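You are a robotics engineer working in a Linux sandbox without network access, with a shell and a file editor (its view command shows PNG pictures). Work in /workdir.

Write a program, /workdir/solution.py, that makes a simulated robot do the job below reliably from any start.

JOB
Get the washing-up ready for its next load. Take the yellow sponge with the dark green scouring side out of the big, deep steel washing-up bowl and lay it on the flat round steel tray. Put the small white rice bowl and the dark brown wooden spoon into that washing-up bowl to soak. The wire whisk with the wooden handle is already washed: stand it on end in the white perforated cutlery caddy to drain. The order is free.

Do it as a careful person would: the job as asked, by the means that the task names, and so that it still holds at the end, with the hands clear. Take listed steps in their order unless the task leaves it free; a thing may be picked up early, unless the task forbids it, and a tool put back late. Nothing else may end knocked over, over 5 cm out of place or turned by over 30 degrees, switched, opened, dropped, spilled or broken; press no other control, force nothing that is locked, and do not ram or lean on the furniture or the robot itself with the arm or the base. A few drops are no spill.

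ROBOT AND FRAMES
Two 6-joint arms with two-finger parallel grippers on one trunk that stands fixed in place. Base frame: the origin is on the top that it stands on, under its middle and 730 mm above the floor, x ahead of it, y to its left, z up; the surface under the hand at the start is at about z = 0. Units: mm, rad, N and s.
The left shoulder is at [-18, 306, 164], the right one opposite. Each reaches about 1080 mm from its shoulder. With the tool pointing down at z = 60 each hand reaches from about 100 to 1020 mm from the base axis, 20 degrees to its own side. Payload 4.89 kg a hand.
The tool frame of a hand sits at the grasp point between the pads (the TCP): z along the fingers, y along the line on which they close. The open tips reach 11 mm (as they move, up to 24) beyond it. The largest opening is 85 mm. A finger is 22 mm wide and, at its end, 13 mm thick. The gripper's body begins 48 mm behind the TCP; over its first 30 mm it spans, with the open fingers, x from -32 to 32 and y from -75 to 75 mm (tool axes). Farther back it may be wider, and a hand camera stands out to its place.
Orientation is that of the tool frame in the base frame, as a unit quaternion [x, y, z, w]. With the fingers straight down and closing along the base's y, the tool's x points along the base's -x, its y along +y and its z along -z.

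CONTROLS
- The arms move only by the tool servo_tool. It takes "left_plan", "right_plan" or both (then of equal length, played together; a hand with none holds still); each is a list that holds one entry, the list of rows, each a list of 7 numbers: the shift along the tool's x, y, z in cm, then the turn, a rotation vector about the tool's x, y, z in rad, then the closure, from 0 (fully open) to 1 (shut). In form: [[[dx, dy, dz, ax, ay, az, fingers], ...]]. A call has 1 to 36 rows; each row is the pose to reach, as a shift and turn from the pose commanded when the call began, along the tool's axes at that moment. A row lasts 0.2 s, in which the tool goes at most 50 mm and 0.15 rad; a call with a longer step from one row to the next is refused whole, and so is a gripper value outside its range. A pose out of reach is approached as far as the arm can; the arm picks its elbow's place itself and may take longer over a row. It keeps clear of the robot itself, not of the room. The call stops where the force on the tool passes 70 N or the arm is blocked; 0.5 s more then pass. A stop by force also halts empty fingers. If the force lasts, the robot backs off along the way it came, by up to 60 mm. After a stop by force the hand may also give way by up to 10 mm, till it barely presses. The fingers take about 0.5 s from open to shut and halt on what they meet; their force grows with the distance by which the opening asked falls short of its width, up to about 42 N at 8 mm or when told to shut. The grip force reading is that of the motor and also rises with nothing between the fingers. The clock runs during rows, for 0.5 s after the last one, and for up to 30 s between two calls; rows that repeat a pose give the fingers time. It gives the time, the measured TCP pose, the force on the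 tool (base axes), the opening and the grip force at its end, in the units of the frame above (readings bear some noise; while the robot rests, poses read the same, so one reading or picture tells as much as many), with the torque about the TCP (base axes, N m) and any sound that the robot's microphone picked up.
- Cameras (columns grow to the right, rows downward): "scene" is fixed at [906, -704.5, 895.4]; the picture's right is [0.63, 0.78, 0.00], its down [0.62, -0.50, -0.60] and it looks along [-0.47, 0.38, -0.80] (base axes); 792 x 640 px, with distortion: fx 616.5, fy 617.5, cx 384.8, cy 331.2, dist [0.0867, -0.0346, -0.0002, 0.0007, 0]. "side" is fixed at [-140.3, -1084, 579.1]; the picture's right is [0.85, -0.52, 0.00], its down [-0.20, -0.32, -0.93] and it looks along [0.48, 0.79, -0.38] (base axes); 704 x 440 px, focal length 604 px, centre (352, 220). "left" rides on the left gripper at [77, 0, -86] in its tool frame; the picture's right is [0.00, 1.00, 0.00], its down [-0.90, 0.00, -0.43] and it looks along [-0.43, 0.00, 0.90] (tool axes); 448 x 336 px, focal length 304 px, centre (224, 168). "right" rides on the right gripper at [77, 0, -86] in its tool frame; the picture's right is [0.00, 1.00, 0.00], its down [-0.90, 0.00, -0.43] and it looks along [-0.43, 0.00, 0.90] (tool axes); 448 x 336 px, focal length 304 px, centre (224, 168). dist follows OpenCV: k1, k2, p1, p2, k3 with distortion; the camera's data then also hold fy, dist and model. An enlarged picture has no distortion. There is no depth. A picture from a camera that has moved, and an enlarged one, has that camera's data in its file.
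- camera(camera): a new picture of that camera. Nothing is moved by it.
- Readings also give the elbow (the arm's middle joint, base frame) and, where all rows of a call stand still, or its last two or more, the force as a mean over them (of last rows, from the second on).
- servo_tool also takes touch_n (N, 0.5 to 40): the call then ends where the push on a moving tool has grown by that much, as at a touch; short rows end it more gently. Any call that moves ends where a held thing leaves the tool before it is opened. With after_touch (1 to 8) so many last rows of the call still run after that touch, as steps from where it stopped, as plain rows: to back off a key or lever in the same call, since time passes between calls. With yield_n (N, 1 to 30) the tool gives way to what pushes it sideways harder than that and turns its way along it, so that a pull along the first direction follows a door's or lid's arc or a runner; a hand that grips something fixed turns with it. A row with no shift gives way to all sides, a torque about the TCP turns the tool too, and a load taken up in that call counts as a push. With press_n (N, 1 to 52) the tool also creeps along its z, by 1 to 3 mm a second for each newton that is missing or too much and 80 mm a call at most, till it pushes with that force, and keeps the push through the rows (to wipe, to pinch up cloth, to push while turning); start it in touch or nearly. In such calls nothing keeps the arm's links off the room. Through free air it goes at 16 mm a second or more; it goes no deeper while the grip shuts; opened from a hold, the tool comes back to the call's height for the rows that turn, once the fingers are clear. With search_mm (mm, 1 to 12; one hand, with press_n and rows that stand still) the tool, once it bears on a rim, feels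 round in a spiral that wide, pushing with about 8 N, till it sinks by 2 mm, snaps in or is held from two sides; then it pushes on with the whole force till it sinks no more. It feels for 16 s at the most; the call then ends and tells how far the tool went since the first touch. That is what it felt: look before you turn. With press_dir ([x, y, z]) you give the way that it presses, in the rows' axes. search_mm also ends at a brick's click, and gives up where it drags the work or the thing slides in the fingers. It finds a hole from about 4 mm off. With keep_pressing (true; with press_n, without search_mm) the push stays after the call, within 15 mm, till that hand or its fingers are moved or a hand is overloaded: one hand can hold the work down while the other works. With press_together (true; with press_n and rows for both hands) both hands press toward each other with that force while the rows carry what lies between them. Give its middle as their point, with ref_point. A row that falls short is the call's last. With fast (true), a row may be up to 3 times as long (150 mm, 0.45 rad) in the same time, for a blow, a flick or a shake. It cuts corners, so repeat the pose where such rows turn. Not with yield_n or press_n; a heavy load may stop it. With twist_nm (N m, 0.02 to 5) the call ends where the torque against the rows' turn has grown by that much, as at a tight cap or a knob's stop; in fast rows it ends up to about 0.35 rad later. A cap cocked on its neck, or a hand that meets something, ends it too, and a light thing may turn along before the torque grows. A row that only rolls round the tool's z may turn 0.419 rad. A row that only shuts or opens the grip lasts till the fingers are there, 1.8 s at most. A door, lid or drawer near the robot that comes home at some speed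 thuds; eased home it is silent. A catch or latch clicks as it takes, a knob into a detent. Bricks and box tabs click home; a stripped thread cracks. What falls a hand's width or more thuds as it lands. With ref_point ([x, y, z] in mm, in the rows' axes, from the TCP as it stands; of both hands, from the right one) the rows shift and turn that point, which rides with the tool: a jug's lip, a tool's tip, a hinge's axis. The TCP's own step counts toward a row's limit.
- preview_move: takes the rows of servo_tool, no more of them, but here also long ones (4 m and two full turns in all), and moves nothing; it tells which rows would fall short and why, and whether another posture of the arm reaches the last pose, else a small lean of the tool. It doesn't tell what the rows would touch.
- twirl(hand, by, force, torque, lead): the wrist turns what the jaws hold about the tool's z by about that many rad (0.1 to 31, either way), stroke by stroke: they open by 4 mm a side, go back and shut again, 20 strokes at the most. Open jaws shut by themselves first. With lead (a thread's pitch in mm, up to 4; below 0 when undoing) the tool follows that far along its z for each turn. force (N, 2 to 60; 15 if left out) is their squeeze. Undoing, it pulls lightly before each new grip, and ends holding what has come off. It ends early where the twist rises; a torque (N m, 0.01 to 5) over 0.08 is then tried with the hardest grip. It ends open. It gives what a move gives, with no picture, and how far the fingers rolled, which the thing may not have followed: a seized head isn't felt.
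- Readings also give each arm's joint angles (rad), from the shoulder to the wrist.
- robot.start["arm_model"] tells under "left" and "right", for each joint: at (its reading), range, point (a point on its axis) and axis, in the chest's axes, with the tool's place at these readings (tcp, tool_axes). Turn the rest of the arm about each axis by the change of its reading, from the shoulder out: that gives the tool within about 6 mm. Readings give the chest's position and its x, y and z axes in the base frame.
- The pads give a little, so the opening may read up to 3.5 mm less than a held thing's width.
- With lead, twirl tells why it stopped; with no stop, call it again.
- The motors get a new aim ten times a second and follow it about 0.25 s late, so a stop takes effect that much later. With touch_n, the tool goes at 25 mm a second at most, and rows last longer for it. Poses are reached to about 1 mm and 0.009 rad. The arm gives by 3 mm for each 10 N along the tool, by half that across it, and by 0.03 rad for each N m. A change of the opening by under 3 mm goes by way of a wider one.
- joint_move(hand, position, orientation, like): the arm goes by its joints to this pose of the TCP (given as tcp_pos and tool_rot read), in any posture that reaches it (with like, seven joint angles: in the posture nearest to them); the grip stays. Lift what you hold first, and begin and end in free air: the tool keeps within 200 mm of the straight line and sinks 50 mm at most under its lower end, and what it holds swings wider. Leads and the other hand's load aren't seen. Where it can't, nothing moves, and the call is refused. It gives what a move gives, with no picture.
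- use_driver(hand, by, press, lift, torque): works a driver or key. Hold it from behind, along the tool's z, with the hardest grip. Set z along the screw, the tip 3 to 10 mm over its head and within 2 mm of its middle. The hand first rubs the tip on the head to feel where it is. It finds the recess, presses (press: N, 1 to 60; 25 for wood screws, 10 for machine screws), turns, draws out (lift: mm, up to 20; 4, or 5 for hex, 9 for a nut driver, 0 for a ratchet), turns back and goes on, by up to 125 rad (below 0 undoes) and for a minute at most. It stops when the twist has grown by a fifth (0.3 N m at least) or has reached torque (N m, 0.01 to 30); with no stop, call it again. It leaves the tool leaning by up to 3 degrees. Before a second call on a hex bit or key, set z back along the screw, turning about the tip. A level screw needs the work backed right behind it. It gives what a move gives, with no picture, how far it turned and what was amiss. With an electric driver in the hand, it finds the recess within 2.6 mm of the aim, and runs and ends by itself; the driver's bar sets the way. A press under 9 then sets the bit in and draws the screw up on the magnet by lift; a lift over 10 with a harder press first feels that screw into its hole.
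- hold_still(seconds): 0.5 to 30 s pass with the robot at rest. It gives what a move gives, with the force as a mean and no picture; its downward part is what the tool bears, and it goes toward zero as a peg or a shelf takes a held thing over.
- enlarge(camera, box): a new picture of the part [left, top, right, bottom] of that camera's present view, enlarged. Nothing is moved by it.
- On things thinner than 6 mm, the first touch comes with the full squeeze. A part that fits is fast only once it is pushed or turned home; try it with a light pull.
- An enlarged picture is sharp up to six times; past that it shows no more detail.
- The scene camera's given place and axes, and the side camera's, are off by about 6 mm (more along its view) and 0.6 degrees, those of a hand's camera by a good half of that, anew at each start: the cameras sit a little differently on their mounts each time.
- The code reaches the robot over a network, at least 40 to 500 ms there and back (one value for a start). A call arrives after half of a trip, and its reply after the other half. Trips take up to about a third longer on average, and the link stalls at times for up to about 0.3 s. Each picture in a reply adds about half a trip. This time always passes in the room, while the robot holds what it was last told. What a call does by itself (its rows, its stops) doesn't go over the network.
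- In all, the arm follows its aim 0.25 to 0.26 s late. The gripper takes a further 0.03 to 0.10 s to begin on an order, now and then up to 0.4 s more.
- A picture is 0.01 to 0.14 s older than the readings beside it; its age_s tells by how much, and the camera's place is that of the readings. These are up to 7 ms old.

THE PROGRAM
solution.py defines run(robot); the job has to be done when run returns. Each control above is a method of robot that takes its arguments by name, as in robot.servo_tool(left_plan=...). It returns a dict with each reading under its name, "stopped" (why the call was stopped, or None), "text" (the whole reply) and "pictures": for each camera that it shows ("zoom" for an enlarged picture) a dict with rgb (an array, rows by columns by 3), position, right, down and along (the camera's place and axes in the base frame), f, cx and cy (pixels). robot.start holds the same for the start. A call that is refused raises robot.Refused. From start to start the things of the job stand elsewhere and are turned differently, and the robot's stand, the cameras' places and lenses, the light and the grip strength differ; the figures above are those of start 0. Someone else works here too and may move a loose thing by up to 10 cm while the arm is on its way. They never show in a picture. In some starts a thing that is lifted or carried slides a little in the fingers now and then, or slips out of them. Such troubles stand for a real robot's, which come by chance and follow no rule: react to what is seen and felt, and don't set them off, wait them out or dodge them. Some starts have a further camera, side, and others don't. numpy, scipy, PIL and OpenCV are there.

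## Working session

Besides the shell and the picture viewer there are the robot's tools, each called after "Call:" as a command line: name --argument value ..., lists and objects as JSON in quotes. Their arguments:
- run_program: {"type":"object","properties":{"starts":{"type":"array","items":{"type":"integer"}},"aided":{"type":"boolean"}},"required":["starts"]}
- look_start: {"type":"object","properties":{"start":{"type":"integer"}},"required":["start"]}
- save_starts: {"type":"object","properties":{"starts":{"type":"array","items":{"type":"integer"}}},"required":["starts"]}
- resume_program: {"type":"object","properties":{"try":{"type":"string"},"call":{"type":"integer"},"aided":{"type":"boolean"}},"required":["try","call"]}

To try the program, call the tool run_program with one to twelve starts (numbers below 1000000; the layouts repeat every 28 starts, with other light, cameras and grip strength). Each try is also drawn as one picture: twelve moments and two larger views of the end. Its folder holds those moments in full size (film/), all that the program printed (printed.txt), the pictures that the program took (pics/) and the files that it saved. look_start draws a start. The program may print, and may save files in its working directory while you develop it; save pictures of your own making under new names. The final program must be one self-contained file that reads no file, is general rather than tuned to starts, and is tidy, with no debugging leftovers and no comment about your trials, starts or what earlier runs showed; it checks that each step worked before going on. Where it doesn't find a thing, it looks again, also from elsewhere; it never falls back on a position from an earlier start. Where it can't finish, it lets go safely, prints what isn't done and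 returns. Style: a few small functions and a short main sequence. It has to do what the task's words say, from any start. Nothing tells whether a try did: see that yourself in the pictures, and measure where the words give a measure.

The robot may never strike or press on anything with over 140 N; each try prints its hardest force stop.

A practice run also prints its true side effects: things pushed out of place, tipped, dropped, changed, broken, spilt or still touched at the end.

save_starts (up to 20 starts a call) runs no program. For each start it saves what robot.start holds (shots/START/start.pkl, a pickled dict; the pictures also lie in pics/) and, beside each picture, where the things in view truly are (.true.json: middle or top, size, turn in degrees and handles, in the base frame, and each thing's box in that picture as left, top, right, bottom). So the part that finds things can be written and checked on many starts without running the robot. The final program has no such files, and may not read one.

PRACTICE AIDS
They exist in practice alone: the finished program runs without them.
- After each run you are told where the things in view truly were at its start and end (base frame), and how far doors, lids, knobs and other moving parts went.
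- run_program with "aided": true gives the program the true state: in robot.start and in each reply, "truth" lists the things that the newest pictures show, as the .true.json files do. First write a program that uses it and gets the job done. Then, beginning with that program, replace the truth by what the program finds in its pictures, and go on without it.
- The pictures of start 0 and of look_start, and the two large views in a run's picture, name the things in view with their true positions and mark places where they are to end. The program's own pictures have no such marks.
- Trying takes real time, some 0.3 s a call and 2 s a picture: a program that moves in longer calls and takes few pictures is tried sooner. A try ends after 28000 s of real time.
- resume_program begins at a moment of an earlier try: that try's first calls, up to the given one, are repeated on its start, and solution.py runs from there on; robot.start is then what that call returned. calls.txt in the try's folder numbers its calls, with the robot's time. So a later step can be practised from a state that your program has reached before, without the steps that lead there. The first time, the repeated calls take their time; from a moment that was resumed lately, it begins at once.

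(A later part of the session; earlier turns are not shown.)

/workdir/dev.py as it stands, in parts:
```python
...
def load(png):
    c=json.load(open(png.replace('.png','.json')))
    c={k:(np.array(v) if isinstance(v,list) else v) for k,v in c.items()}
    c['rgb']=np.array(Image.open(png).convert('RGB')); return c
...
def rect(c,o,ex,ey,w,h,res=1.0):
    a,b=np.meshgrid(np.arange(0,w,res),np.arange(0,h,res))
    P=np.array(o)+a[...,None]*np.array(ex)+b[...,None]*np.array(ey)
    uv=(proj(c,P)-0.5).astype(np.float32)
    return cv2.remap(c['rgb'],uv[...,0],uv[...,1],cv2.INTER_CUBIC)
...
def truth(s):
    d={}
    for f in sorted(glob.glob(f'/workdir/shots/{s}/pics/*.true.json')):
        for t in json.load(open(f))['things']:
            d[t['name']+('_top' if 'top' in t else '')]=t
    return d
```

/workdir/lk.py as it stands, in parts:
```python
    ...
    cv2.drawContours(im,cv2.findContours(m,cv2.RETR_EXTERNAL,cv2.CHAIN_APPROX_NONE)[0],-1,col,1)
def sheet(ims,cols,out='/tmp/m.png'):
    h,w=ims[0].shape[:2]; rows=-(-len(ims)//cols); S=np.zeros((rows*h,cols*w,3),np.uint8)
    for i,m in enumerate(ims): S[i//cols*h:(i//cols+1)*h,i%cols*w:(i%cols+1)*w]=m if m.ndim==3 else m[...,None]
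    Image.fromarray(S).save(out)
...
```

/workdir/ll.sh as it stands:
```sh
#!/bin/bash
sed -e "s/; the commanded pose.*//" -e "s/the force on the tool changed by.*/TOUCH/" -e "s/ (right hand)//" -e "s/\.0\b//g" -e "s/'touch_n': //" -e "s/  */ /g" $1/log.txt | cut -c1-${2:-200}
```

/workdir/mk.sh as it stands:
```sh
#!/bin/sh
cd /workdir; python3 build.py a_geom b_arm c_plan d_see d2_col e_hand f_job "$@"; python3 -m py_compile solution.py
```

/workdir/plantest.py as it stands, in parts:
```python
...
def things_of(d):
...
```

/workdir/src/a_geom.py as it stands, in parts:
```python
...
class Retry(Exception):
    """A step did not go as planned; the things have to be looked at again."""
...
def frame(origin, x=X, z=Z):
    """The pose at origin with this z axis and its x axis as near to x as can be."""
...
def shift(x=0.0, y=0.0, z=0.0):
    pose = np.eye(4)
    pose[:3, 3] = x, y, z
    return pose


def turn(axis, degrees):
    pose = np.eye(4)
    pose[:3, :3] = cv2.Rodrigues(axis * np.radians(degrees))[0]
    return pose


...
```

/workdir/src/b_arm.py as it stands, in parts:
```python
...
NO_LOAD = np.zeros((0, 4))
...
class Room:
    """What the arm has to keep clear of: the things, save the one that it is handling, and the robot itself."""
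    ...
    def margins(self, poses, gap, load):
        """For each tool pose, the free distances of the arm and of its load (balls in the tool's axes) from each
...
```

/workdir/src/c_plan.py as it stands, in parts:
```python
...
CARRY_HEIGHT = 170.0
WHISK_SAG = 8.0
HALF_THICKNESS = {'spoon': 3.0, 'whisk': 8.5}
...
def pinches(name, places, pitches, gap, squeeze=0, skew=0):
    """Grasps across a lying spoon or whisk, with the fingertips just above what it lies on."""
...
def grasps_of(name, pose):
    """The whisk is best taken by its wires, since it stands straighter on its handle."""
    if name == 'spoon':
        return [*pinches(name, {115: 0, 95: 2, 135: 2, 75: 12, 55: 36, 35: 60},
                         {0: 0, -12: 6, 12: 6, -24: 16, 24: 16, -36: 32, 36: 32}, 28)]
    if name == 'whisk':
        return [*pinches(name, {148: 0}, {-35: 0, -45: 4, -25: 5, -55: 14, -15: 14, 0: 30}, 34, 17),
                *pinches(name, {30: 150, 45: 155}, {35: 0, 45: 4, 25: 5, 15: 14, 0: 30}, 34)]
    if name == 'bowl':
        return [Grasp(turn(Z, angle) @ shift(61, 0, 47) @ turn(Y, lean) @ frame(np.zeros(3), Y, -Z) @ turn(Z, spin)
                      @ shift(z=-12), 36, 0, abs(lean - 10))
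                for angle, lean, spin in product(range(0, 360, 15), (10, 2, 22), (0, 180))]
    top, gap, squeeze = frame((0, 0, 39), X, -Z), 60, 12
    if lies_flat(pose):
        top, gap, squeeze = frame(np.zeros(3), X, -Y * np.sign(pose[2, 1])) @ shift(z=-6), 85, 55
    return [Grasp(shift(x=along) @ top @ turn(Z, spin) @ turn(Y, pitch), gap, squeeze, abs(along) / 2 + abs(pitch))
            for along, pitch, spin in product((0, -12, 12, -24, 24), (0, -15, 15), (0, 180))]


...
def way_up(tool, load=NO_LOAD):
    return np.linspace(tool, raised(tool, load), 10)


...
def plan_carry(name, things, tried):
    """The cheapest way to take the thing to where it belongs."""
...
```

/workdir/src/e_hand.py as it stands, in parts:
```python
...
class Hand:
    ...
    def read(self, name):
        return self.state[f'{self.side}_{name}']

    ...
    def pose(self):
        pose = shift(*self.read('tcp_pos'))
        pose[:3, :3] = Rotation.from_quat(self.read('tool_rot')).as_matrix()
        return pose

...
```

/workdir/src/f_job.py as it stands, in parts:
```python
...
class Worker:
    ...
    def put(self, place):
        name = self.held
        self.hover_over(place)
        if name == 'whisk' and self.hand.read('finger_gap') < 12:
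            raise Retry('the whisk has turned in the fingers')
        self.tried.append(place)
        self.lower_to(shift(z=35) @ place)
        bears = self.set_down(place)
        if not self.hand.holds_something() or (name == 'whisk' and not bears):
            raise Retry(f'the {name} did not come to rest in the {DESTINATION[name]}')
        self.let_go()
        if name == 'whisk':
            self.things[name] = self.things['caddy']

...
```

Call:
run_program --starts '[13,15,1,100]' --aided true

```text
start 13: the program ran to its end; ended at 118 s after 34 calls; force stops 0; side effects: none; picture: runs/025_start13/film.png
truly, at the start (base frame, mm): scouring sponge middle [645.0, -421.0, 41.0]; round steel tray top [585.0, -100.0, 3.0], turned -90.0 degrees; rice bowl middle [159.0, -172.0, 31.0], turned 96.0 degrees; steel washing bowl top [595.0, -427.0, 3.0], turned -90.0 degrees; wooden eating spoon middle [140.0, -290.0, 4.0], turned -179.0 degrees; wire egg whisk middle [353.0, -60.0, 9.0], turned 47.0 degrees; cutlery caddy top [287.0, -493.0, 2.0], turned 87.0 degrees; steel washing bowl middle [595.0, -407.0, 69.0], turned -90.0 degrees; plastic cup middle [400.0, -650.0, 56.0], turned -90.0 degrees; cutlery caddy middle [287.0, -488.0, 54.0], turned 86.0 degrees; round steel tray middle [585.0, -100.0, 20.0], turned -90.0 degrees; measuring jug middle [500.0, 220.0, 73.0], turned 60.0 degrees; lid middle [595.0, 355.0, 282.0], turned 90.0 degrees
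truly, at the end (base frame, mm): scouring sponge middle [645.0, -421.0, 41.0]; round steel tray top [585.0, -100.0, 3.0], turned -90.0 degrees; rice bowl middle [159.0, -172.0, 31.0], turned 96.0 degrees; steel washing bowl top [595.0, -427.0, 3.0], turned -90.0 degrees; wooden eating spoon middle [140.0, -290.0, 4.0], turned -179.0 degrees; wire egg whisk middle [271.0, -519.0, 80.0], turned -145.0 degrees; cutlery caddy top [291.0, -503.0, 2.0], turned 78.0 degrees; cutlery caddy middle [292.0, -499.0, 54.0], turned 77.0 degrees; spray bottle trigger middle [198.0, 542.0, 225.0], turned to -0.0 degrees (shut 0.0, open 20.0); plastic cup middle [400.0, -650.0, 56.0], turned -90.0 degrees; lid middle [595.0, 355.0, 282.0], turned 90.0 degrees; spray bottle middle [230.0, 560.0, 135.0], turned 30.0 degrees; steel washing bowl middle [595.0, -407.0, 69.0], turned -90.0 degrees
truly, parts that move: spray bottle trigger turns from 0 (shut) to 20 (open) degrees: -0 at the start, -0 to -0 on the way, -0 at the end
whisk: stopped in row 29 (right hand): the held thing left the tool; the commanded pose is now the measured one
All done.

start 15: the program ran to its end; ended at 460 s after 154 calls; force stops 0; side effects: none; picture: runs/025_start15/film.png
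truly, at the start (base frame, mm): scouring sponge middle [645.0, -471.0, 41.0]; round steel tray top [585.0, -150.0, 3.0], turned -90.0 degrees; rice bowl middle [159.0, -141.0, 31.0], turned -121.0 degrees; steel washing bowl top [595.0, -477.0, 3.0], turned -90.0 degrees; wooden eating spoon middle [313.0, -163.0, 4.0], turned 77.0 degrees; wire egg whisk middle [388.0, -196.0, 9.0], turned -90.0 degrees; cutlery caddy top [318.0, -353.0, 2.0], turned -91.0 degrees; plastic cup middle [400.0, -700.0, 56.0], turned -90.0 degrees; lid middle [595.0, 305.0, 282.0], turned 90.0 degrees; chopping board middle [516.0, -943.0, 160.0], turned 0.0 degrees; measuring jug middle [500.0, 170.0, 73.0], turned 60.0 degrees; chopping board middle [525.0, -943.0, 160.0], turned 0.0 degrees; steel washing bowl middle [595.0, -457.0, 69.0], turned -90.0 degrees; round steel tray middle [585.0, -150.0, 20.0], turned -90.0 degrees
truly, at the end (base frame, mm): scouring sponge middle [645.0, -471.0, 41.0]; round steel tray top [585.0, -150.0, 3.0], turned -90.0 degrees; rice bowl middle [159.0, -141.0, 31.0], turned -121.0 degrees; steel washing bowl top [595.0, -477.0, 3.0], turned -90.0 degrees; wooden eating spoon middle [313.0, -163.0, 4.0], turned 77.0 degrees; wire egg whisk middle [161.0, -427.0, 9.0], turned -61.0 degrees; cutlery caddy middle [318.0, -358.0, 54.0], turned -92.0 degrees; spray bottle trigger middle [198.0, 492.0, 225.0], turned to -0.0 degrees (shut 0.0, open 20.0); spray bottle middle [230.0, 510.0, 135.0], turned 30.0 degrees; lid middle [595.0, 305.0, 282.0], turned 90.0 degrees; steel washing bowl middle [595.0, -457.0, 69.0], turned -90.0 degrees; plastic cup middle [400.0, -700.0, 56.0], turned -90.0 degrees
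truly, parts that move: spray bottle trigger turns from 0 (shut) to 20 (open) degrees: -0 at the start, -0 to -0 on the way, -0 at the end
whisk: stopped in row 22 (right hand): the held thing left the tool; the commanded pose is now the measured one
whisk: the whisk is nowhere to be seen
whisk: there is no room to move the whisk
whisk: there is no room to move the whisk
whisk: there is no room to move the whisk
whisk: there is no room to move the whisk
whisk: there is no room to move the whisk
whisk: there is no room to move the whisk
whisk: there is no room to move the whisk
whisk: there is no room to move the whisk
whisk: there is no room to move the whisk
whisk: there is no room to move the whisk
Not done: whisk

start 1: the program ran to its end; ended at 130 s after 41 calls; force stops 0; side effects: none; picture: runs/025_start1/film.png
truly, at the start (base frame, mm): scouring sponge middle [645.0, -421.0, 41.0]; round steel tray top [585.0, -100.0, 3.0], turned -90.0 degrees; rice bowl middle [130.0, -232.0, 31.0], turned -177.0 degrees; steel washing bowl top [595.0, -427.0, 3.0], turned -90.0 degrees; wooden eating spoon middle [253.0, -43.0, 4.0], turned -132.0 degrees; wire egg whisk middle [380.0, -129.0, 9.0], turned 90.0 degrees; cutlery caddy top [326.0, -461.0, 2.0], turned 69.0 degrees; plastic cup middle [400.0, -650.0, 56.0], turned -90.0 degrees; chopping board middle [515.0, -893.0, 160.0], turned 0.0 degrees; cutlery caddy middle [328.0, -456.0, 54.0], turned 68.0 degrees; chopping board middle [525.0, -893.0, 160.0], turned 0.0 degrees; round steel tray middle [585.0, -100.0, 20.0], turned -90.0 degrees; steel washing bowl middle [595.0, -407.0, 69.0], turned -90.0 degrees; lid middle [595.0, 355.0, 282.0], turned 90.0 degrees
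truly, at the end (base frame, mm): scouring sponge middle [645.0, -421.0, 41.0]; round steel tray top [585.0, -100.0, 3.0], turned -90.0 degrees; rice bowl middle [130.0, -232.0, 31.0], turned -177.0 degrees; steel washing bowl top [595.0, -427.0, 3.0], turned -90.0 degrees; wooden eating spoon middle [253.0, -43.0, 4.0], turned -132.0 degrees; wire egg whisk middle [314.0, -426.0, 89.0], turned 129.0 degrees; cutlery caddy top [326.0, -461.0, 2.0], turned 69.0 degrees; spray bottle trigger middle [198.0, 542.0, 225.0], turned to -0.0 degrees (shut 0.0, open 20.0); plastic cup middle [400.0, -650.0, 56.0], turned -90.0 degrees; cutlery caddy middle [328.0, -456.0, 54.0], turned 68.0 degrees; lid middle [595.0, 355.0, 282.0], turned 90.0 degrees; spray bottle middle [230.0, 560.0, 135.0], turned 30.0 degrees; steel washing bowl middle [595.0, -407.0, 69.0], turned -90.0 degrees; chopping board middle [515.0, -893.0, 160.0], turned 0.0 degrees; chopping board middle [525.0, -893.0, 160.0], turned 0.0 degrees
truly, parts that move: spray bottle trigger turns from 0 (shut) to 20 (open) degrees: -0 at the start, -0 to -0 on the way, -0 at the end
whisk: stopped in row 29 (right hand): the held thing left the tool; the commanded pose is now the measured one
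All done.

start 100: the program ran to its end; ended at 485 s after 173 calls; force stops 0; side effects: none; picture: runs/025_start100/film.png
truly, at the start (base frame, mm): scouring sponge middle [645.0, -421.0, 41.0]; round steel tray top [585.0, -100.0, 3.0], turned -90.0 degrees; rice bowl middle [198.0, -47.0, 31.0], turned -40.0 degrees; steel washing bowl top [595.0, -427.0, 3.0], turned -90.0 degrees; wooden eating spoon middle [335.0, -107.0, 4.0], turned -98.0 degrees; wire egg whisk middle [388.0, -146.0, 9.0], turned -90.0 degrees; cutlery caddy top [234.0, -278.0, 2.0], turned 22.0 degrees; cutlery caddy middle [239.0, -276.0, 54.0], turned 21.0 degrees; measuring jug middle [500.0, 220.0, 73.0], turned 60.0 degrees; lid middle [595.0, 355.0, 282.0], turned 90.0 degrees; round steel tray middle [585.0, -100.0, 20.0], turned -90.0 degrees
truly, at the end (base frame, mm): scouring sponge middle [645.0, -421.0, 41.0]; round steel tray top [585.0, -100.0, 3.0], turned -90.0 degrees; rice bowl middle [198.0, -47.0, 31.0], turned -40.0 degrees; steel washing bowl top [595.0, -427.0, 3.0], turned -90.0 degrees; wooden eating spoon middle [335.0, -107.0, 4.0], turned -98.0 degrees; wire egg whisk middle [382.0, -173.0, 10.0], turned -74.0 degrees; cutlery caddy top [237.0, -279.0, 2.0], turned 24.0 degrees; spray bottle trigger middle [198.0, 542.0, 225.0], turned to -0.0 degrees (shut 0.0, open 20.0); cutlery caddy middle [242.0, -277.0, 54.0], turned 23.0 degrees; steel washing bowl middle [595.0, -407.0, 69.0], turned -90.0 degrees; round steel tray middle [585.0, -100.0, 20.0], turned -90.0 degrees; lid middle [595.0, 355.0, 282.0], turned 90.0 degrees; spray bottle middle [230.0, 560.0, 135.0], turned 30.0 degrees
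truly, parts that move: spray bottle trigger turns from 0 (shut) to 20 (open) degrees: -0 at the start, -0 to -0 on the way, -0 at the end
whisk: the fingers missed the whisk
whisk: stopped in row 24 (right hand): the held thing left the tool; the commanded pose is now the measured one
whisk: the fingers missed the whisk
whisk: the fingers missed the whisk
whisk: the fingers missed the whisk
whisk: the fingers missed the whisk
whisk: the fingers missed the whisk
whisk: the fingers missed the whisk
whisk: the fingers missed the whisk
whisk: the fingers missed the whisk
Not done: whisk
```

```bash
cd /workdir; for s in 13 15 1 100; do echo == $s; ./ll.sh runs/025_start$s 200 | awk '/== take/{p=1} p' | grep -v "PIC\|see\|gap 8[45]\|gap 3[34]" | cut -c1-150 | head -28; done
```

```text
== 13
== take whisk
== confirm whisk
 86.5 3 [396, -12.1, 26.4] F [1.3, -0.2, 4] gap 19.1 6.1 
== confirm whisk
 90 10 [395.7, -10.9, 194.7] F [0.2, 0.7, -0.3] gap 19.1 5.8 
 TRUE whisk [369, -41, 136] yaw 50 tilt 55 z [58, 214] in hand [12. -1. 70.] caddy [287, -493, 2]
 97 32 [332, -436.8, 315.4] F [-0.5, 0.1, 0.3] gap 17.5 0 stopped in row 29: the held thing left the tool
 TRUE whisk [271, -519, 80] yaw -145 tilt 72 z [-1, 161] in hand [148. 44. 205.] caddy [291, -503, 2]
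!! RETRY in advance stopped in row 29: the held thing left the tool
== recover
 98.8 3 [332.1, -436.6, 315.3] F [0.3, -0.2, -0.5] gap 17.5 0 
 TRUE whisk [271, -519, 80] yaw -145 tilt 72 z [-1, 161] in hand [148. 44. 205.] caddy [291, -503, 2]
== advance whisk 1
== locate whisk
== 15
== take whisk
== confirm whisk
 88.2 3 [388.5, -255.3, 24.2] F [-0.1, 0.2, 3] gap 18.7 5.7 
== confirm whisk
 91.1 10 [385.7, -254.7, 194.6] F [0.2, -0.2, -0.2] gap 18.7 5.2 
 TRUE whisk [384, -213, 143] yaw -87 tilt 47 z [72, 214] in hand [-42. 2. 51.] caddy None
 97.1 26 [335.8, -337, 319.5] F [0.7, -0.1, 0.5] gap 18.7 5.8 
 TRUE whisk [300, -370, 274] yaw 40 tilt 131 z [201, 347] in hand [-46. 2. 49.] caddy None
 103.1 26 [386.2, -254.2, 194] F [0.1, -0.5, -1] gap 18.7 5.3 
 TRUE whisk [384, -220, 137] yaw -84 tilt 56 z [58, 216] in hand [-34. 3. 57.] caddy None
 108.1 26 [322.4, -323, 313.5] F [0.6, -0.1, 0.1] gap 16.6 0.1 stopped in row 22: the held thing left the tool
 TRUE whisk [150, -381, 67] yaw -72 tilt 46 z [-2, 137] in hand [-175. 21. 250.] caddy None
!! RETRY in advance stopped in row 22: the held thing left the tool
== recover
 109.5 3 [322.4, -323.2, 313.5] F [-0.1, -0.2, 0.1] gap 16.6 0 
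 TRUE whisk [161, -427, 9] yaw -61 tilt 90 z [-3, 21] in hand [-211. -32. 290.] caddy None
== advance whisk 1
== locate whisk
== recover
== advance whisk 2
== locate whisk
 PLAN plan_carry whisk inf None 0.0s
 PLAN plan_drag whisk inf None 1.8s
!! RETRY in advance there is no room to move the whisk
== recover
== advance whisk 3
== locate caddy
== locate whisk
== 1
== take whisk
== confirm whisk
 79.9 3 [380.6, -62.3, 26.1] F [-0.3, 1.2, 3] gap 19.1 6.6 
== confirm whisk
 82.8 10 [381.1, -63.1, 193.2] F [-0.4, 0.6, -0.8] gap 19.1 5 
 TRUE whisk [381, -107, 137] yaw 91 tilt 53 z [60, 214] in hand [ 4. 0. 71.] caddy [326, -461, 2]
 89.7 31 [323.5, -441.7, 330.8] F [0.2, 0.6, -0.6] gap 19.1 5.2 
 TRUE whisk [328, -491, 280] yaw 95 tilt 132 z [208, 352] in hand [13. -0. 70.] caddy [326, -461, 2]
 96.6 31 [381.9, -61.6, 194.4] F [0.6, -0.8, -0.5] gap 19.1 5.3 
 TRUE whisk [381, -108, 141] yaw 89 tilt 49 z [67, 214] in hand [ 7. 0. 70.] caddy [326, -461, 2]
 103.5 31 [325.7, -438.9, 329] F [0.4, -0.3, 0.4] gap 19.1 5.6 
 TRUE whisk [331, -487, 276] yaw 95 tilt 130 z [202, 350] in hand [15. 0. 70.] caddy [326, -461, 2]
 110.6 31 [382.2, -64.1, 197.6] F [-0.2, -0.5, 0] gap 19 5.2 
 TRUE whisk [381, -110, 143] yaw 90 tilt 51 z [68, 219] in hand [ 6. 1. 71.] caddy [326, -461, 2]
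 117 31 [340.7, -417.3, 325.2] F [0.4, 0.7, 0] gap 16.4 0.1 stopped in row 29: the held thing left the tool
 TRUE whisk [314, -426, 89] yaw 129 tilt 79 z [1, 177] in hand [186. 15. 147.] caddy [326, -461, 2]
!! RETRY in advance stopped in row 29: the held thing left the tool
== recover
 118.3 3 [341, -417.1, 325.3] F [0.5, 1.3, -0.3] gap 16.4 0.1 
 TRUE whisk [314, -426, 89] yaw 129 tilt 79 z [1, 177] in hand [186. 14. 148.] caddy [326, -461, 2]
== advance whisk 1
== locate whisk
== 100
== take whisk
== confirm whisk
 82.5 3 [391.1, -219.8, 26.2] F [0.4, -0.7, 2.4] gap 18.8 3 
!! RETRY in take the fingers missed the whisk
!! RETRY in advance the fingers missed the whisk
== recover
== advance whisk 1
== locate caddy
== locate whisk
 PLAN plan_carry whisk 22 ([16, 0, 155], (34, 17), 5, 'tilt', 25, [263, -293, 158]) 0.3s
== take whisk
== confirm whisk
 115.1 3 [395.2, -218.1, 26.5] F [-0.5, 0.7, 3.5] gap 19.3 5.1 
== confirm whisk
 118.1 10 [396.6, -217, 195.7] F [0, -0.4, 0.1] gap 19.3 5 
 TRUE whisk [394, -183, 128] yaw -80 tilt 71 z [41, 216] in hand [-2. 2. 76.] caddy [237, -279, 2]
 124.3 27 [261, -295, 325.5] F [-0.4, 0.3, 0.4] gap 19.3 4.4 
 TRUE whisk [220, -279, 261] yaw -22 tilt 119 z [178, 343] in hand [-40. 0. 67.] caddy [237, -279, 2]
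 129.8 27 [388.4, -223.4, 246.5] F [0, 0.8, 0.6] gap 16.4 0.1 stopped in row 24: the held thing left the tool
 TRUE whisk [412, -286, 10] yaw -76 tilt 135 z [-4, 23] in hand [147. -61. 187.] caddy [237, -279, 2]
!! RETRY in advance stopped in row 24: the held thing left the tool
== recover
 131.1 3 [388.4, -223.4, 246.5] F [0.9, -1.1, 0.2] gap 16.4 0.2 
 TRUE whisk [412, -286, 10] yaw -76 tilt 135 z [-4, 23] in hand [147. -61. 187.] caddy [237, -279, 2]
== advance whisk 2
== locate whisk
 PLAN plan_carry whisk 270 ([16, 0, 23], (34, 0), 162, 'tilt', 25, [263, -291, 158]) 0.3s
 PLAN plan_drag whisk 121 ([16, 0, 66], (35, 13), 20, 'tilt', 32, [377, -218, 24]) 4.8s
```

```bash
cd /workdir; ls runs/025_start13/pics | head -40; ./ll.sh runs/025_start13 | grep -n "PIC\|confirm" | head -20; cat dev.py | head -40
```

```text
000_left.json
000_left.png
000_right.json
000_right.png
000_scene.json
000_scene.png
000_side.json
000_side.png
004_right.json
004_right.png
007_right.json
007_right.png
010_right.json
010_right.png
013_right.json
013_right.png
016_right.json
016_right.png
019_right.json
019_right.png
022_right.json
022_right.png
027_right.json
027_right.png
032_right.json
032_right.png
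035_scene.json
035_scene.png
038_scene.json
038_scene.png
040_scene.json
040_scene.png
046_right.json
046_right.png
3: PIC 1 [ 599. -452. 601.] mount [-2 0 4]
5: PIC 2 [ 401. -640. 560.] mount [-2 0 4]
7: PIC 3 [ 291. -382. 542.] mount [-2 0 2]
9: PIC 4 [ 90. -172. 501.] mount [-2 0 2]
11: PIC 5 [ 318. -109. 519.] mount [-2 0 2]
30: PIC 6 [ 284. -493. 370.] mount [-2 0 2]
35: PIC 7 [318. -95. 340.] mount [-2 0 2]
43:== confirm whisk
44: PIC 8 [374. -36. 189.] mount [-2 0 2]
49:== confirm whisk
50: PIC 9 [372. -38. 137.] mount [-2 0 2]
66: PIC 10 [ 277. -456. 332.] mount [-2 0 4]
import json,pickle,glob,numpy as np,cv2
from PIL import Image
def load(png):
    c=json.load(open(png.replace('.png','.json')))
    c={k:(np.array(v) if isinstance(v,list) else v) for k,v in c.items()}
    c['rgb']=np.array(Image.open(png).convert('RGB')); return c
def start(s): return pickle.load(open(f'/workdir/shots/{s}/start.pkl','rb'))
def proj(c,P):
    d=np.asarray(P,float)-c['position']; z=d@c['along']; x=d@c['right']/z; y=d@c['down']/z
    if 'dist' in c:
        k1,k2,p1,p2,k3=c['dist'][:5]; r=x*x+y*y; g=1+k1*r+k2*r*r+k3*r**3
        x,y=x*g+2*p1*x*y+p2*(r+2*x*x),y*g+p1*(r+2*y*y)+2*p2*x*y
    return np.stack([c['cx']+c['f']*x,c['cy']+c.get('fy',c['f'])*y],-1)
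def ray(c,u,v):
    x=(u-c['cx'])/c['f']; y=(v-c['cy'])/c.get('fy',c['f'])
    if 'dist' in c: x,y=cv2.undistortPoints(np.array([[[x,y]]],float),np.eye(3),np.array(c['dist'],float))[0,0]
    return c['along']+x*c['right']+y*c['down']
def onz(c,u,v,z):
    d=ray(c,u,v); return c['position']+d*(z-c['position'][2])/d[2]
def rect(c,o,ex,ey,w,h,res=1.0):
    a,b=np.meshgrid(np.arange(0,w,res),np.arange(0,h,res))
    P=np.array(o)+a[...,None]*np.array(ex)+b[...,None]*np.array(ey)
    uv=(proj(c,P)-0.5).astype(np.float32)
    return cv2.remap(c['rgb'],uv[...,0],uv[...,1],cv2.INTER_CUBIC)
def grid(im,res,step=50,o=(0,0),s=(1,1)):
    im=im.copy(); n=int(step/res)
    for i in range(0,im.shape[1],n):
        im[::3,i]=(255,0,0); cv2.putText(im,str(int(o[0]+s[0]*i*res)),(i+2,10),0,.35,(255,255,0),1)
    for i in range(0,im.shape[0],n):
        im[i,::3]=(255,0,0); cv2.putText(im,str(int(o[1]+s[1]*i*res)),(2,i+10),0,.35,(255,255,0),1)
    return im
def truth(s):
    d={}
    for f in sorted(glob.glob(f'/workdir/shots/{s}/pics/*.true.json')):
        for t in json.load(open(f))['things']:
            d[t['name']+('_top' if 'top' in t else '')]=t
    return d
```

```bash
cd /workdir; python3 - <<'E'
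from dev import *
ims=[]
for f in ('027','032'):
    c=load(f'runs/025_start13/pics/{f}_right.png')
    a=np.radians(47); ex=np.array([np.cos(a),np.sin(a),0]); ey=np.array([np.sin(a),-np.cos(a),0])
    o=np.array([353,-60,8])-89*ex-30*ey-10*ex
    im=rect(c,o,ex,ey,200,60,0.2)
    for i in range(0,200,10):
        im[:12,i*5]=(255,0,0); cv2.putText(im,str(i-10),(i*5+2,24),0,.4,(255,255,0),1)
    ims.append(im)
Image.fromarray(np.vstack(ims)).save('/tmp/m.png')
E
```

```text
(no output)
```

View /tmp/m.png

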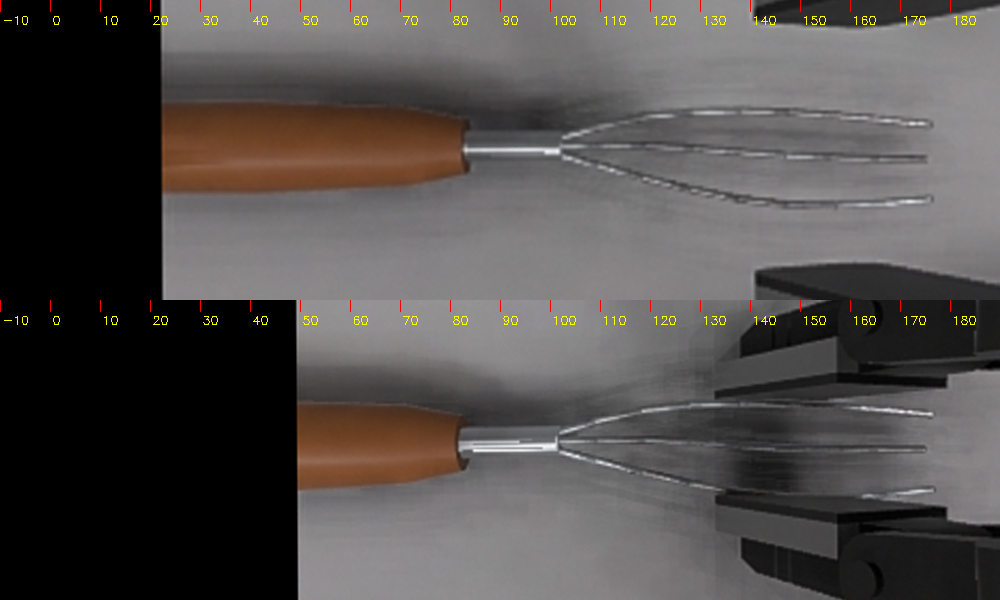

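```bash
cd /workdir; python3 - <<'E'
p='src/c_plan.py'; s=open(p).read()
s=s.replace("*pinches(name, {148: 0}, {-35: 0, -45: 4, -25: 5, -55: 14, -15: 14, 0: 30}, 34, 17),","*pinches(name, {96: 0}, {-45: 0, -38: 3, -52: 6, -30: 10}, 28),")
s=s.replace("WHISK_SAG = 8.0","WHISK_SAG = 0.0")
open(p,'w').write(s)
p='src/f_job.py'; s=open(p).read()
s=s.replace("""        if name == 'whisk' and self.hand.read('finger_gap') < 12:
            raise Retry('the whisk has turned in the fingers')
""","")
open(p,'w').write(s)
E
cat plantest.py; ./mk.sh shim_log shim_watch shim_whisk
```

```text
import sys,time,numpy as np
from dev import truth
exec(''.join(open(f'/workdir/src/{f}.py').read() for f in ('a_geom','b_arm','c_plan')))
def things_of(d):
    t={}
    def c(n): return np.array(d[n].get('centre',d[n].get('top')),float)
    t['basin']=shift(*(c('steel washing bowl_top')[:2]+[0,20]))
    t['tray']=shift(*c('round steel tray_top')[:2])
    if 'cutlery caddy_top' in d: t['caddy']=shift(*c('cutlery caddy_top')[:2])@turn(Z,d['cutlery caddy_top']['yaw'])
    else: t['caddy']=shift(*c('cutlery caddy')[:2])@turn(Z,d['cutlery caddy']['yaw'])@shift(-5)
    t['bowl']=shift(*c('rice bowl')[:2])
    for k,n,L,z in (('spoon','wooden eating spoon',200,3),('whisk','wire egg whisk',178,8.5)):
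        a=np.radians(d[n]['yaw']);u=np.array([np.cos(a),np.sin(a),0])
        t[k]=frame(np.r_[c(n)[:2],z]-u*L/2,Z,u)
    t['sponge']=shift(*c('scouring sponge')[:2],41)
    t['jug']=shift(*t['basin'][:3,3]+(-102,615,0))
    t["cup"]=shift(*t["basin"][:3,3]+(-195,-243,0))
    return t
def clutter_free(d,poses,gap,load):
    best=(999,'')
    b=np.vstack([load,hand_balls(gap)]); P=placed(poses,b[:,:3])
    for n,t in d.items():
        if any(k in n for k in('washing','tray','caddy','rice','spoon','whisk','scouring')) or 'centre' not in t or 'size' not in t: continue
        T=shift(*t['centre'])@turn(Z,t['yaw']); q=np.abs((P-T[:3,3])@T[:3,:3])-np.array(t['size'])/2
        if t['size'][2]<15: continue
        best=min(best,(int((length(np.maximum(q,0))-b[:,3]).min()),n))
    return best
def test(t,d=None):
    out=[]
    for name in DESTINATION:
        t0=time.time(); pre=''
        cost,g,pl=plan_carry(name,t,[])
        if name in HALF_THICKNESS and cost>{"spoon":90,"whisk":65}[name]:
            c2,g2,end=plan_drag(name,t,[]); pre=f'[{cost:.0f} DRAG {c2:.0f}'
            if g2:
                new=end@np.linalg.inv(g2.pose); pre+=f' sq{g2.squeeze} {(new-t[name])[:2,3].round()}'; t[name]=new
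                cost,g,pl=plan_carry(name,t,[])
            pre+='] '
        if g is None: out.append(pre+f'NONE {name}'); continue
        o=Room(t,name); tool=t[name]@g.pose; load=load_of(name,g); gap=g.gap
        f=o.margins(way_up(tool),gap,NO_LOAD).min(); cl=''
        try:
            r=o.route(raised(tool,load),raised(pl,load),gap,load)
            if d:
                cl=clutter_free(d,np.concatenate([straight(tool,r[0],10),r,straight(r[-1],pl,10)]),gap,load); cl=cl if cl[0]<40 else ''
            r=len(r)
        except Retry: r='NOROUTE'
        out.append(pre+f"{name[:3]} c{cost:.0f} t{np.degrees(np.arccos(-tool[2,2])):.0f} f{f:.0f}|f{o.margins(pl,gap,NO_LOAD).min():.0f} r{r} {time.time()-t0:.0f}s{cl}")
        t[name]=pl@np.linalg.inv(g.pose)
        if name=='sponge': t[name]=shift(*t['tray'][:2,3],19)@turn(X,-90)
        if name=='spoon':
            m=placed(t[name],np.array([[0,0,100.]]))[0]; u=unit(t[name][:3,2]*(1,1,0)); t[name]=frame(np.r_[m[:2],6]-100*u,Z,u)
    return out
LIMIT=140
def one(s): return f'{s} '+' ; '.join(test(things_of(truth(s)),truth(s)))
if __name__=='__main__':
    from multiprocessing import Pool
    with Pool(2) as p:
        for l in p.imap(one,map(int,sys.argv[1:]) if sys.argv[1:] else range(28)): print(l,flush=True)
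```

```bash
cd /workdir; export OMP_NUM_THREADS=1 OPENBLAS_NUM_THREADS=1; cat > wplan.py <<'E'
from plantest import *
def one(s):
    t=things_of(truth(s)); t['sponge']=shift(*t['tray'][:2,3],19)@turn(X,-90)
    for k in ('spoon','bowl'): t[k]=shift(*t['basin'][:2,3],5)@(frame(-100*X,Z,X) if k=='spoon' else np.eye(4))
    c,g,pl=plan_carry('whisk',t,[])
    if g is None: return f'{s} none'
    tool=t['whisk']@g.pose; o=Room(t,'whisk')
    return f"{s} c{c:.0f} g{g.cost:.0f} z{g.pose[2,3]:.0f} tilt {np.degrees(np.arccos(-tool[2,2])):.0f} camz {(tool@shift(81,0,-101))[2,3]:.0f} f{o.margins(way_up(tool),g.gap,NO_LOAD).min():.0f}|{o.margins(pl,g.gap,NO_LOAD).min():.0f} yaw {np.degrees(np.arctan2(*(t['caddy'][:3,:3].T@pl[:3,2])[1::-1]))%90:.0f}"
from multiprocessing import Pool
with Pool(2) as p:
    for l in p.imap(one,range(28)): print(l,flush=True)
E
time python3 wplan.py
```

```text
0 c87 g30 z108 tilt 45 camz 37 f7|6 yaw 0
1 c120 g32 z107 tilt 38 camz 154 f6|4 yaw 0
2 c83 g0 z108 tilt 45 camz 152 f24|6 yaw 0
3 c160 g150 z20 tilt 35 camz 153 f33|26 yaw 45
4 c58 g3 z108 tilt 45 camz 37 f14|6 yaw 90
5 none
6 c87 g26 z108 tilt 45 camz 37 f7|6 yaw 0
7 c241 g206 z45 tilt 0 camz 125 f8|14 yaw 0
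8 c190 g165 z26 tilt 15 camz 143 f16|32 yaw 30
9 c80 g4 z107 tilt 38 camz 154 f16|4 yaw 0
10 c166 g150 z20 tilt 35 camz 153 f17|21 yaw 60
11 c166 g150 z20 tilt 35 camz 153 f24|23 yaw 45
12 c173 g155 z35 tilt 35 camz 153 f19|22 yaw 45
13 c141 g36 z107 tilt 38 camz 154 f5|4 yaw 0
14 c71 g3 z108 tilt 45 camz 37 f14|6 yaw 0
15 c199 g183 z20 tilt 35 camz 60 f5|36 yaw 45
16 c80 g26 z108 tilt 45 camz 37 f7|6 yaw 0
17 c56 g3 z108 tilt 45 camz 37 f14|6 yaw 90
18 c104 g35 z107 tilt 38 camz 154 f6|4 yaw 90
19 c50 g6 z110 tilt 52 camz 148 f17|6 yaw 0
20 c52 g0 z108 tilt 45 camz 152 f29|6 yaw 0
21 c163 g150 z20 tilt 35 camz 153 f33|23 yaw 30
22 c96 g30 z107 tilt 38 camz 154 f6|4 yaw 0
23 c176 g161 z38 tilt 25 camz 151 f16|22 yaw 45
24 c82 g13 z107 tilt 38 camz 54 f11|4 yaw 0
25 c51 g6 z110 tilt 52 camz 148 f25|6 yaw 0
26 c73 g20 z108 tilt 45 camz 152 f8|6 yaw 0
27 c165 g150 z20 tilt 35 camz 60 f33|35 yaw 30
real	0m8.029s
user	0m7.870s
sys	0m0.393s
```

```bash
cd /workdir; for s in 101 102; do ./ll.sh runs/024_start$s 200 | grep -B1 TRUE | sed -n '1,2p;31,32p' | cut -c1-140; done; cat > wh.sh <<'E'
#!/bin/bash
for d in /workdir/runs/$1*; do echo "== $(basename $d)"; ./ll.sh $d 200 | grep -v "PIC\|see\|gap 8[45]\|locate\|confirm" | awk '/PLAN/{print} /TRUE|RETRY/{print prev; print} {prev=$0}' | cut -c1-130 | sed 's/F \[[^]]*\]//' | head -${2:-14}; done
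E
chmod +x wh.sh
```

```text
 63.9 10 [308.9, 8.7, 195.2] F [-0.7, 0, -0.4] gap 18.8 23.4 
 TRUE whisk [351, -36, 178] yaw 134 tilt 0 z [169, 186] in hand [-49. 2. 41.] caddy None
 149 24 [271.8, -351.5, 328.6] F [-0.6, 0.2, -0.3] gap 18.8 23 
 TRUE whisk [255, -357, 266] yaw -68 tilt 90 z [177, 356] in hand [-49. 1. 43.] caddy None
 66.6 10 [390.2, 15.7, 195.5] F [-0.2, 0.9, 0] gap 18.8 38.4 
 TRUE whisk [369, -50, 178] yaw 72 tilt 1 z [169, 187] in hand [46. -1. 54.] caddy [308, -342, 2]
 174.9 29 [305, -319.6, 330.2] F [0.7, 0.9, 0.4] gap 18.8 39.2 
 TRUE whisk [309, -338, 261] yaw 40 tilt 91 z [172, 351] in hand [46. -1. 55.] caddy [308, -342, 2]
```

Call:
run_program --starts '[2,4,13,1,19,20]' --aided true

```text
start 2: the program ran to its end; ended at 115 s after 39 calls; force stops 0; side effects: none; picture: runs/026_start2/film.png
truly, at the start (base frame, mm): scouring sponge middle [645.0, -421.0, 41.0]; round steel tray top [585.0, -100.0, 3.0], turned -90.0 degrees; rice bowl middle [100.0, -242.0, 31.0], turned -72.0 degrees; steel washing bowl top [595.0, -427.0, 3.0], turned -90.0 degrees; wooden eating spoon middle [300.0, -130.0, 4.0], turned -90.0 degrees; wire egg whisk middle [366.0, -67.0, 9.0], turned 95.0 degrees; cutlery caddy top [365.0, -339.0, 2.0], turned 77.0 degrees; steel washing bowl middle [595.0, -407.0, 69.0], turned -90.0 degrees; plastic cup middle [400.0, -650.0, 56.0], turned -90.0 degrees; cutlery caddy middle [366.0, -334.0, 54.0], turned 76.0 degrees; measuring jug middle [500.0, 220.0, 73.0], turned 60.0 degrees; round steel tray middle [585.0, -100.0, 20.0], turned -90.0 degrees
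truly, at the end (base frame, mm): scouring sponge middle [645.0, -421.0, 41.0]; round steel tray top [585.0, -100.0, 3.0], turned -90.0 degrees; rice bowl middle [100.0, -242.0, 31.0], turned -72.0 degrees; steel washing bowl top [595.0, -427.0, 3.0], turned -90.0 degrees; wooden eating spoon middle [300.0, -130.0, 4.0], turned -90.0 degrees; wire egg whisk middle [365.0, -339.0, 92.0], turned 152.0 degrees; cutlery caddy top [365.0, -339.0, 2.0], turned 77.0 degrees; cutlery caddy middle [366.0, -334.0, 54.0], turned 76.0 degrees; steel washing bowl middle [595.0, -407.0, 69.0], turned -90.0 degrees
All done.

start 4: the program ran to its end; ended at 221 s after 76 calls; force stops 0; side effects: none; picture: runs/026_start4/film.png
truly, at the start (base frame, mm): scouring sponge middle [645.0, -471.0, 41.0]; round steel tray top [605.0, -99.0, 3.0], turned -1.0 degrees; rice bowl middle [76.0, -248.0, 31.0], turned 82.0 degrees; steel washing bowl top [595.0, -477.0, 3.0], turned -90.0 degrees; wooden eating spoon middle [199.0, -315.0, 4.0], turned 92.0 degrees; wire egg whisk middle [358.0, -190.0, 9.0], turned -82.0 degrees; cutlery caddy top [294.0, -438.0, 2.0], turned 123.0 degrees; lid middle [595.0, 305.0, 282.0], turned 90.0 degrees; measuring jug middle [500.0, 170.0, 73.0], turned 60.0 degrees; steel washing bowl middle [595.0, -457.0, 69.0], turned -90.0 degrees; cutlery caddy middle [291.0, -434.0, 54.0], turned 122.0 degrees; round steel tray middle [605.0, -99.0, 20.0], turned -1.0 degrees; plastic cup middle [400.0, -700.0, 56.0], turned -90.0 degrees
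truly, at the end (base frame, mm): scouring sponge middle [645.0, -471.0, 41.0]; round steel tray top [605.0, -99.0, 3.0], turned -1.0 degrees; rice bowl middle [76.0, -248.0, 31.0], turned 82.0 degrees; steel washing bowl top [595.0, -477.0, 3.0], turned -90.0 degrees; wooden eating spoon middle [199.0, -315.0, 4.0], turned 92.0 degrees; wire egg whisk middle [288.0, -434.0, 92.0], turned 90.0 degrees; cutlery caddy top [293.0, -437.0, 2.0], turned 123.0 degrees; spray bottle trigger middle [198.0, 492.0, 225.0], turned to -0.0 degrees (shut 0.0, open 20.0); cutlery caddy middle [291.0, -433.0, 54.0], turned 122.0 degrees; spray bottle middle [230.0, 510.0, 135.0], turned 30.0 degrees; steel washing bowl middle [595.0, -457.0, 69.0], turned -90.0 degrees; lid middle [595.0, 305.0, 282.0], turned 90.0 degrees; plastic cup middle [400.0, -700.0, 56.0], turned -90.0 degrees
truly, parts that move: spray bottle trigger turns from 0 (shut) to 20 (open) degrees: -0 at the start, -0 to -0 on the way, -0 at the end
whisk: the whisk has moved
All done.

start 13: the program ran to its end; ended at 174 s after 62 calls; force stops 0; side effects: none; picture: runs/026_start13/film.png
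truly, at the start (base frame, mm): scouring sponge middle [645.0, -421.0, 41.0]; round steel tray top [585.0, -100.0, 3.0], turned -90.0 degrees; rice bowl middle [159.0, -172.0, 31.0], turned 96.0 degrees; steel washing bowl top [595.0, -427.0, 3.0], turned -90.0 degrees; wooden eating spoon middle [140.0, -290.0, 4.0], turned -179.0 degrees; wire egg whisk middle [353.0, -60.0, 9.0], turned 47.0 degrees; cutlery caddy top [287.0, -493.0, 2.0], turned 87.0 degrees; steel washing bowl middle [595.0, -407.0, 69.0], turned -90.0 degrees; plastic cup middle [400.0, -650.0, 56.0], turned -90.0 degrees; cutlery caddy middle [287.0, -488.0, 54.0], turned 86.0 degrees; round steel tray middle [585.0, -100.0, 20.0], turned -90.0 degrees; measuring jug middle [500.0, 220.0, 73.0], turned 60.0 degrees; lid middle [595.0, 355.0, 282.0], turned 90.0 degrees
truly, at the end (base frame, mm): scouring sponge middle [645.0, -421.0, 41.0]; round steel tray top [585.0, -100.0, 3.0], turned -90.0 degrees; rice bowl middle [159.0, -172.0, 31.0], turned 96.0 degrees; steel washing bowl top [595.0, -427.0, 3.0], turned -90.0 degrees; wooden eating spoon middle [140.0, -290.0, 4.0], turned -179.0 degrees; wire egg whisk middle [284.0, -497.0, 92.0], turned -141.0 degrees; cutlery caddy top [283.0, -493.0, 2.0], turned 88.0 degrees; spray bottle trigger middle [198.0, 542.0, 225.0], turned to -0.0 degrees (shut 0.0, open 20.0); cutlery caddy middle [284.0, -488.0, 54.0], turned 87.0 degrees; plastic cup middle [400.0, -650.0, 56.0], turned -90.0 degrees; lid middle [595.0, 355.0, 282.0], turned 90.0 degrees; spray bottle middle [230.0, 560.0, 135.0], turned 30.0 degrees; steel washing bowl middle [595.0, -407.0, 69.0], turned -90.0 degrees
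truly, parts that move: spray bottle trigger turns from 0 (shut) to 20 (open) degrees: -0 at the start, -0 to -0 on the way, -0 at the end
whisk: the whisk has moved
whisk: stopped in row 8 (right hand): the held thing left the tool; the commanded pose is now the measured one
All done.

start 1: the program ran to its end; ended at 147 s after 57 calls; force stops 0; side effects: none; picture: runs/026_start1/film.png
truly, at the start (base frame, mm): scouring sponge middle [645.0, -421.0, 41.0]; round steel tray top [585.0, -100.0, 3.0], turned -90.0 degrees; rice bowl middle [130.0, -232.0, 31.0], turned -177.0 degrees; steel washing bowl top [595.0, -427.0, 3.0], turned -90.0 degrees; wooden eating spoon middle [253.0, -43.0, 4.0], turned -132.0 degrees; wire egg whisk middle [380.0, -129.0, 9.0], turned 90.0 degrees; cutlery caddy top [326.0, -461.0, 2.0], turned 69.0 degrees; plastic cup middle [400.0, -650.0, 56.0], turned -90.0 degrees; chopping board middle [515.0, -893.0, 160.0], turned 0.0 degrees; cutlery caddy middle [328.0, -456.0, 54.0], turned 68.0 degrees; chopping board middle [525.0, -893.0, 160.0], turned 0.0 degrees; round steel tray middle [585.0, -100.0, 20.0], turned -90.0 degrees; steel washing bowl middle [595.0, -407.0, 69.0], turned -90.0 degrees; lid middle [595.0, 355.0, 282.0], turned 90.0 degrees
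truly, at the end (base frame, mm): scouring sponge middle [645.0, -421.0, 41.0]; round steel tray top [585.0, -100.0, 3.0], turned -90.0 degrees; rice bowl middle [130.0, -232.0, 31.0], turned -177.0 degrees; steel washing bowl top [595.0, -427.0, 3.0], turned -90.0 degrees; wooden eating spoon middle [253.0, -43.0, 4.0], turned -132.0 degrees; wire egg whisk middle [326.0, -461.0, 92.0], turned 137.0 degrees; cutlery caddy top [326.0, -461.0, 2.0], turned 69.0 degrees; cutlery caddy middle [328.0, -457.0, 54.0], turned 68.0 degrees; spray bottle trigger middle [198.0, 542.0, 225.0], turned to -0.0 degrees (shut 0.0, open 20.0); plastic cup middle [400.0, -650.0, 56.0], turned -90.0 degrees; steel washing bowl middle [595.0, -407.0, 69.0], turned -90.0 degrees; lid middle [595.0, 355.0, 282.0], turned 90.0 degrees; spray bottle middle [230.0, 560.0, 135.0], turned 30.0 degrees
truly, parts that move: spray bottle trigger turns from 0 (shut) to 20 (open) degrees: -0 at the start, -0 to -0 on the way, -0 at the end
All done.

start 19: the program ran to its end; ended at 123 s after 40 calls; force stops 0; side effects: none; picture: runs/026_start19/film.png
truly, at the start (base frame, mm): scouring sponge middle [645.0, -421.0, 41.0]; round steel tray top [585.0, -100.0, 3.0], turned -90.0 degrees; rice bowl middle [11.0, -211.0, 31.0], turned -62.0 degrees; steel washing bowl top [595.0, -427.0, 3.0], turned -90.0 degrees; wooden eating spoon middle [297.0, -94.0, 4.0], turned 92.0 degrees; wire egg whisk middle [356.0, -135.0, 9.0], turned -83.0 degrees; cutlery caddy top [282.0, -409.0, 2.0], turned 163.0 degrees; round steel tray middle [585.0, -100.0, 20.0], turned -90.0 degrees; plastic cup middle [400.0, -650.0, 56.0], turned -90.0 degrees; cutlery caddy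 middle [277.0, -408.0, 54.0], turned 162.0 degrees; steel washing bowl middle [595.0, -407.0, 69.0], turned -90.0 degrees; measuring jug middle [500.0, 220.0, 73.0], turned 60.0 degrees; lid middle [595.0, 355.0, 282.0], turned 90.0 degrees
truly, at the end (base frame, mm): scouring sponge middle [645.0, -421.0, 41.0]; round steel tray top [585.0, -100.0, 3.0], turned -90.0 degrees; rice bowl middle [11.0, -211.0, 31.0], turned -62.0 degrees; steel washing bowl top [595.0, -427.0, 3.0], turned -90.0 degrees; wooden eating spoon middle [297.0, -94.0, 4.0], turned 92.0 degrees; wire egg whisk middle [279.0, -409.0, 92.0], turned 108.0 degrees; cutlery caddy top [282.0, -409.0, 2.0], turned 163.0 degrees; cutlery caddy middle [277.0, -408.0, 54.0], turned 162.0 degrees; lid middle [595.0, 355.0, 282.0], turned 90.0 degrees; spray bottle middle [230.0, 560.0, 135.0], turned 30.0 degrees; plastic cup middle [400.0, -650.0, 56.0], turned -90.0 degrees; steel washing bowl middle [595.0, -407.0, 69.0], turned -90.0 degrees
All done.

start 20: the program ran to its end; ended at 114 s after 40 calls; force stops 0; side effects: none; picture: runs/026_start20/film.png
truly, at the start (base frame, mm): scouring sponge middle [645.0, -421.0, 41.0]; round steel tray top [585.0, -100.0, 3.0], turned -90.0 degrees; rice bowl middle [80.0, -211.0, 31.0], turned -144.0 degrees; steel washing bowl top [595.0, -427.0, 3.0], turned -90.0 degrees; wooden eating spoon middle [225.0, -89.0, 4.0], turned -91.0 degrees; wire egg whisk middle [291.0, -44.0, 9.0], turned -78.0 degrees; cutlery caddy top [216.0, -382.0, 2.0], turned 53.0 degrees; steel washing bowl middle [595.0, -407.0, 69.0], turned -90.0 degrees; round steel tray middle [585.0, -100.0, 20.0], turned -90.0 degrees; cutlery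 caddy middle [219.0, -378.0, 54.0], turned 52.0 degrees; plastic cup middle [400.0, -650.0, 56.0], turned -90.0 degrees; measuring jug middle [500.0, 220.0, 73.0], turned 60.0 degrees
truly, at the end (base frame, mm): scouring sponge middle [645.0, -421.0, 41.0]; round steel tray top [585.0, -100.0, 3.0], turned -90.0 degrees; rice bowl middle [80.0, -211.0, 31.0], turned -144.0 degrees; wooden eating spoon middle [225.0, -89.0, 4.0], turned -91.0 degrees; wire egg whisk middle [215.0, -382.0, 92.0], turned 155.0 degrees; cutlery caddy top [216.0, -382.0, 2.0], turned 53.0 degrees; cutlery caddy middle [219.0, -378.0, 54.0], turned 52.0 degrees
All done.
```

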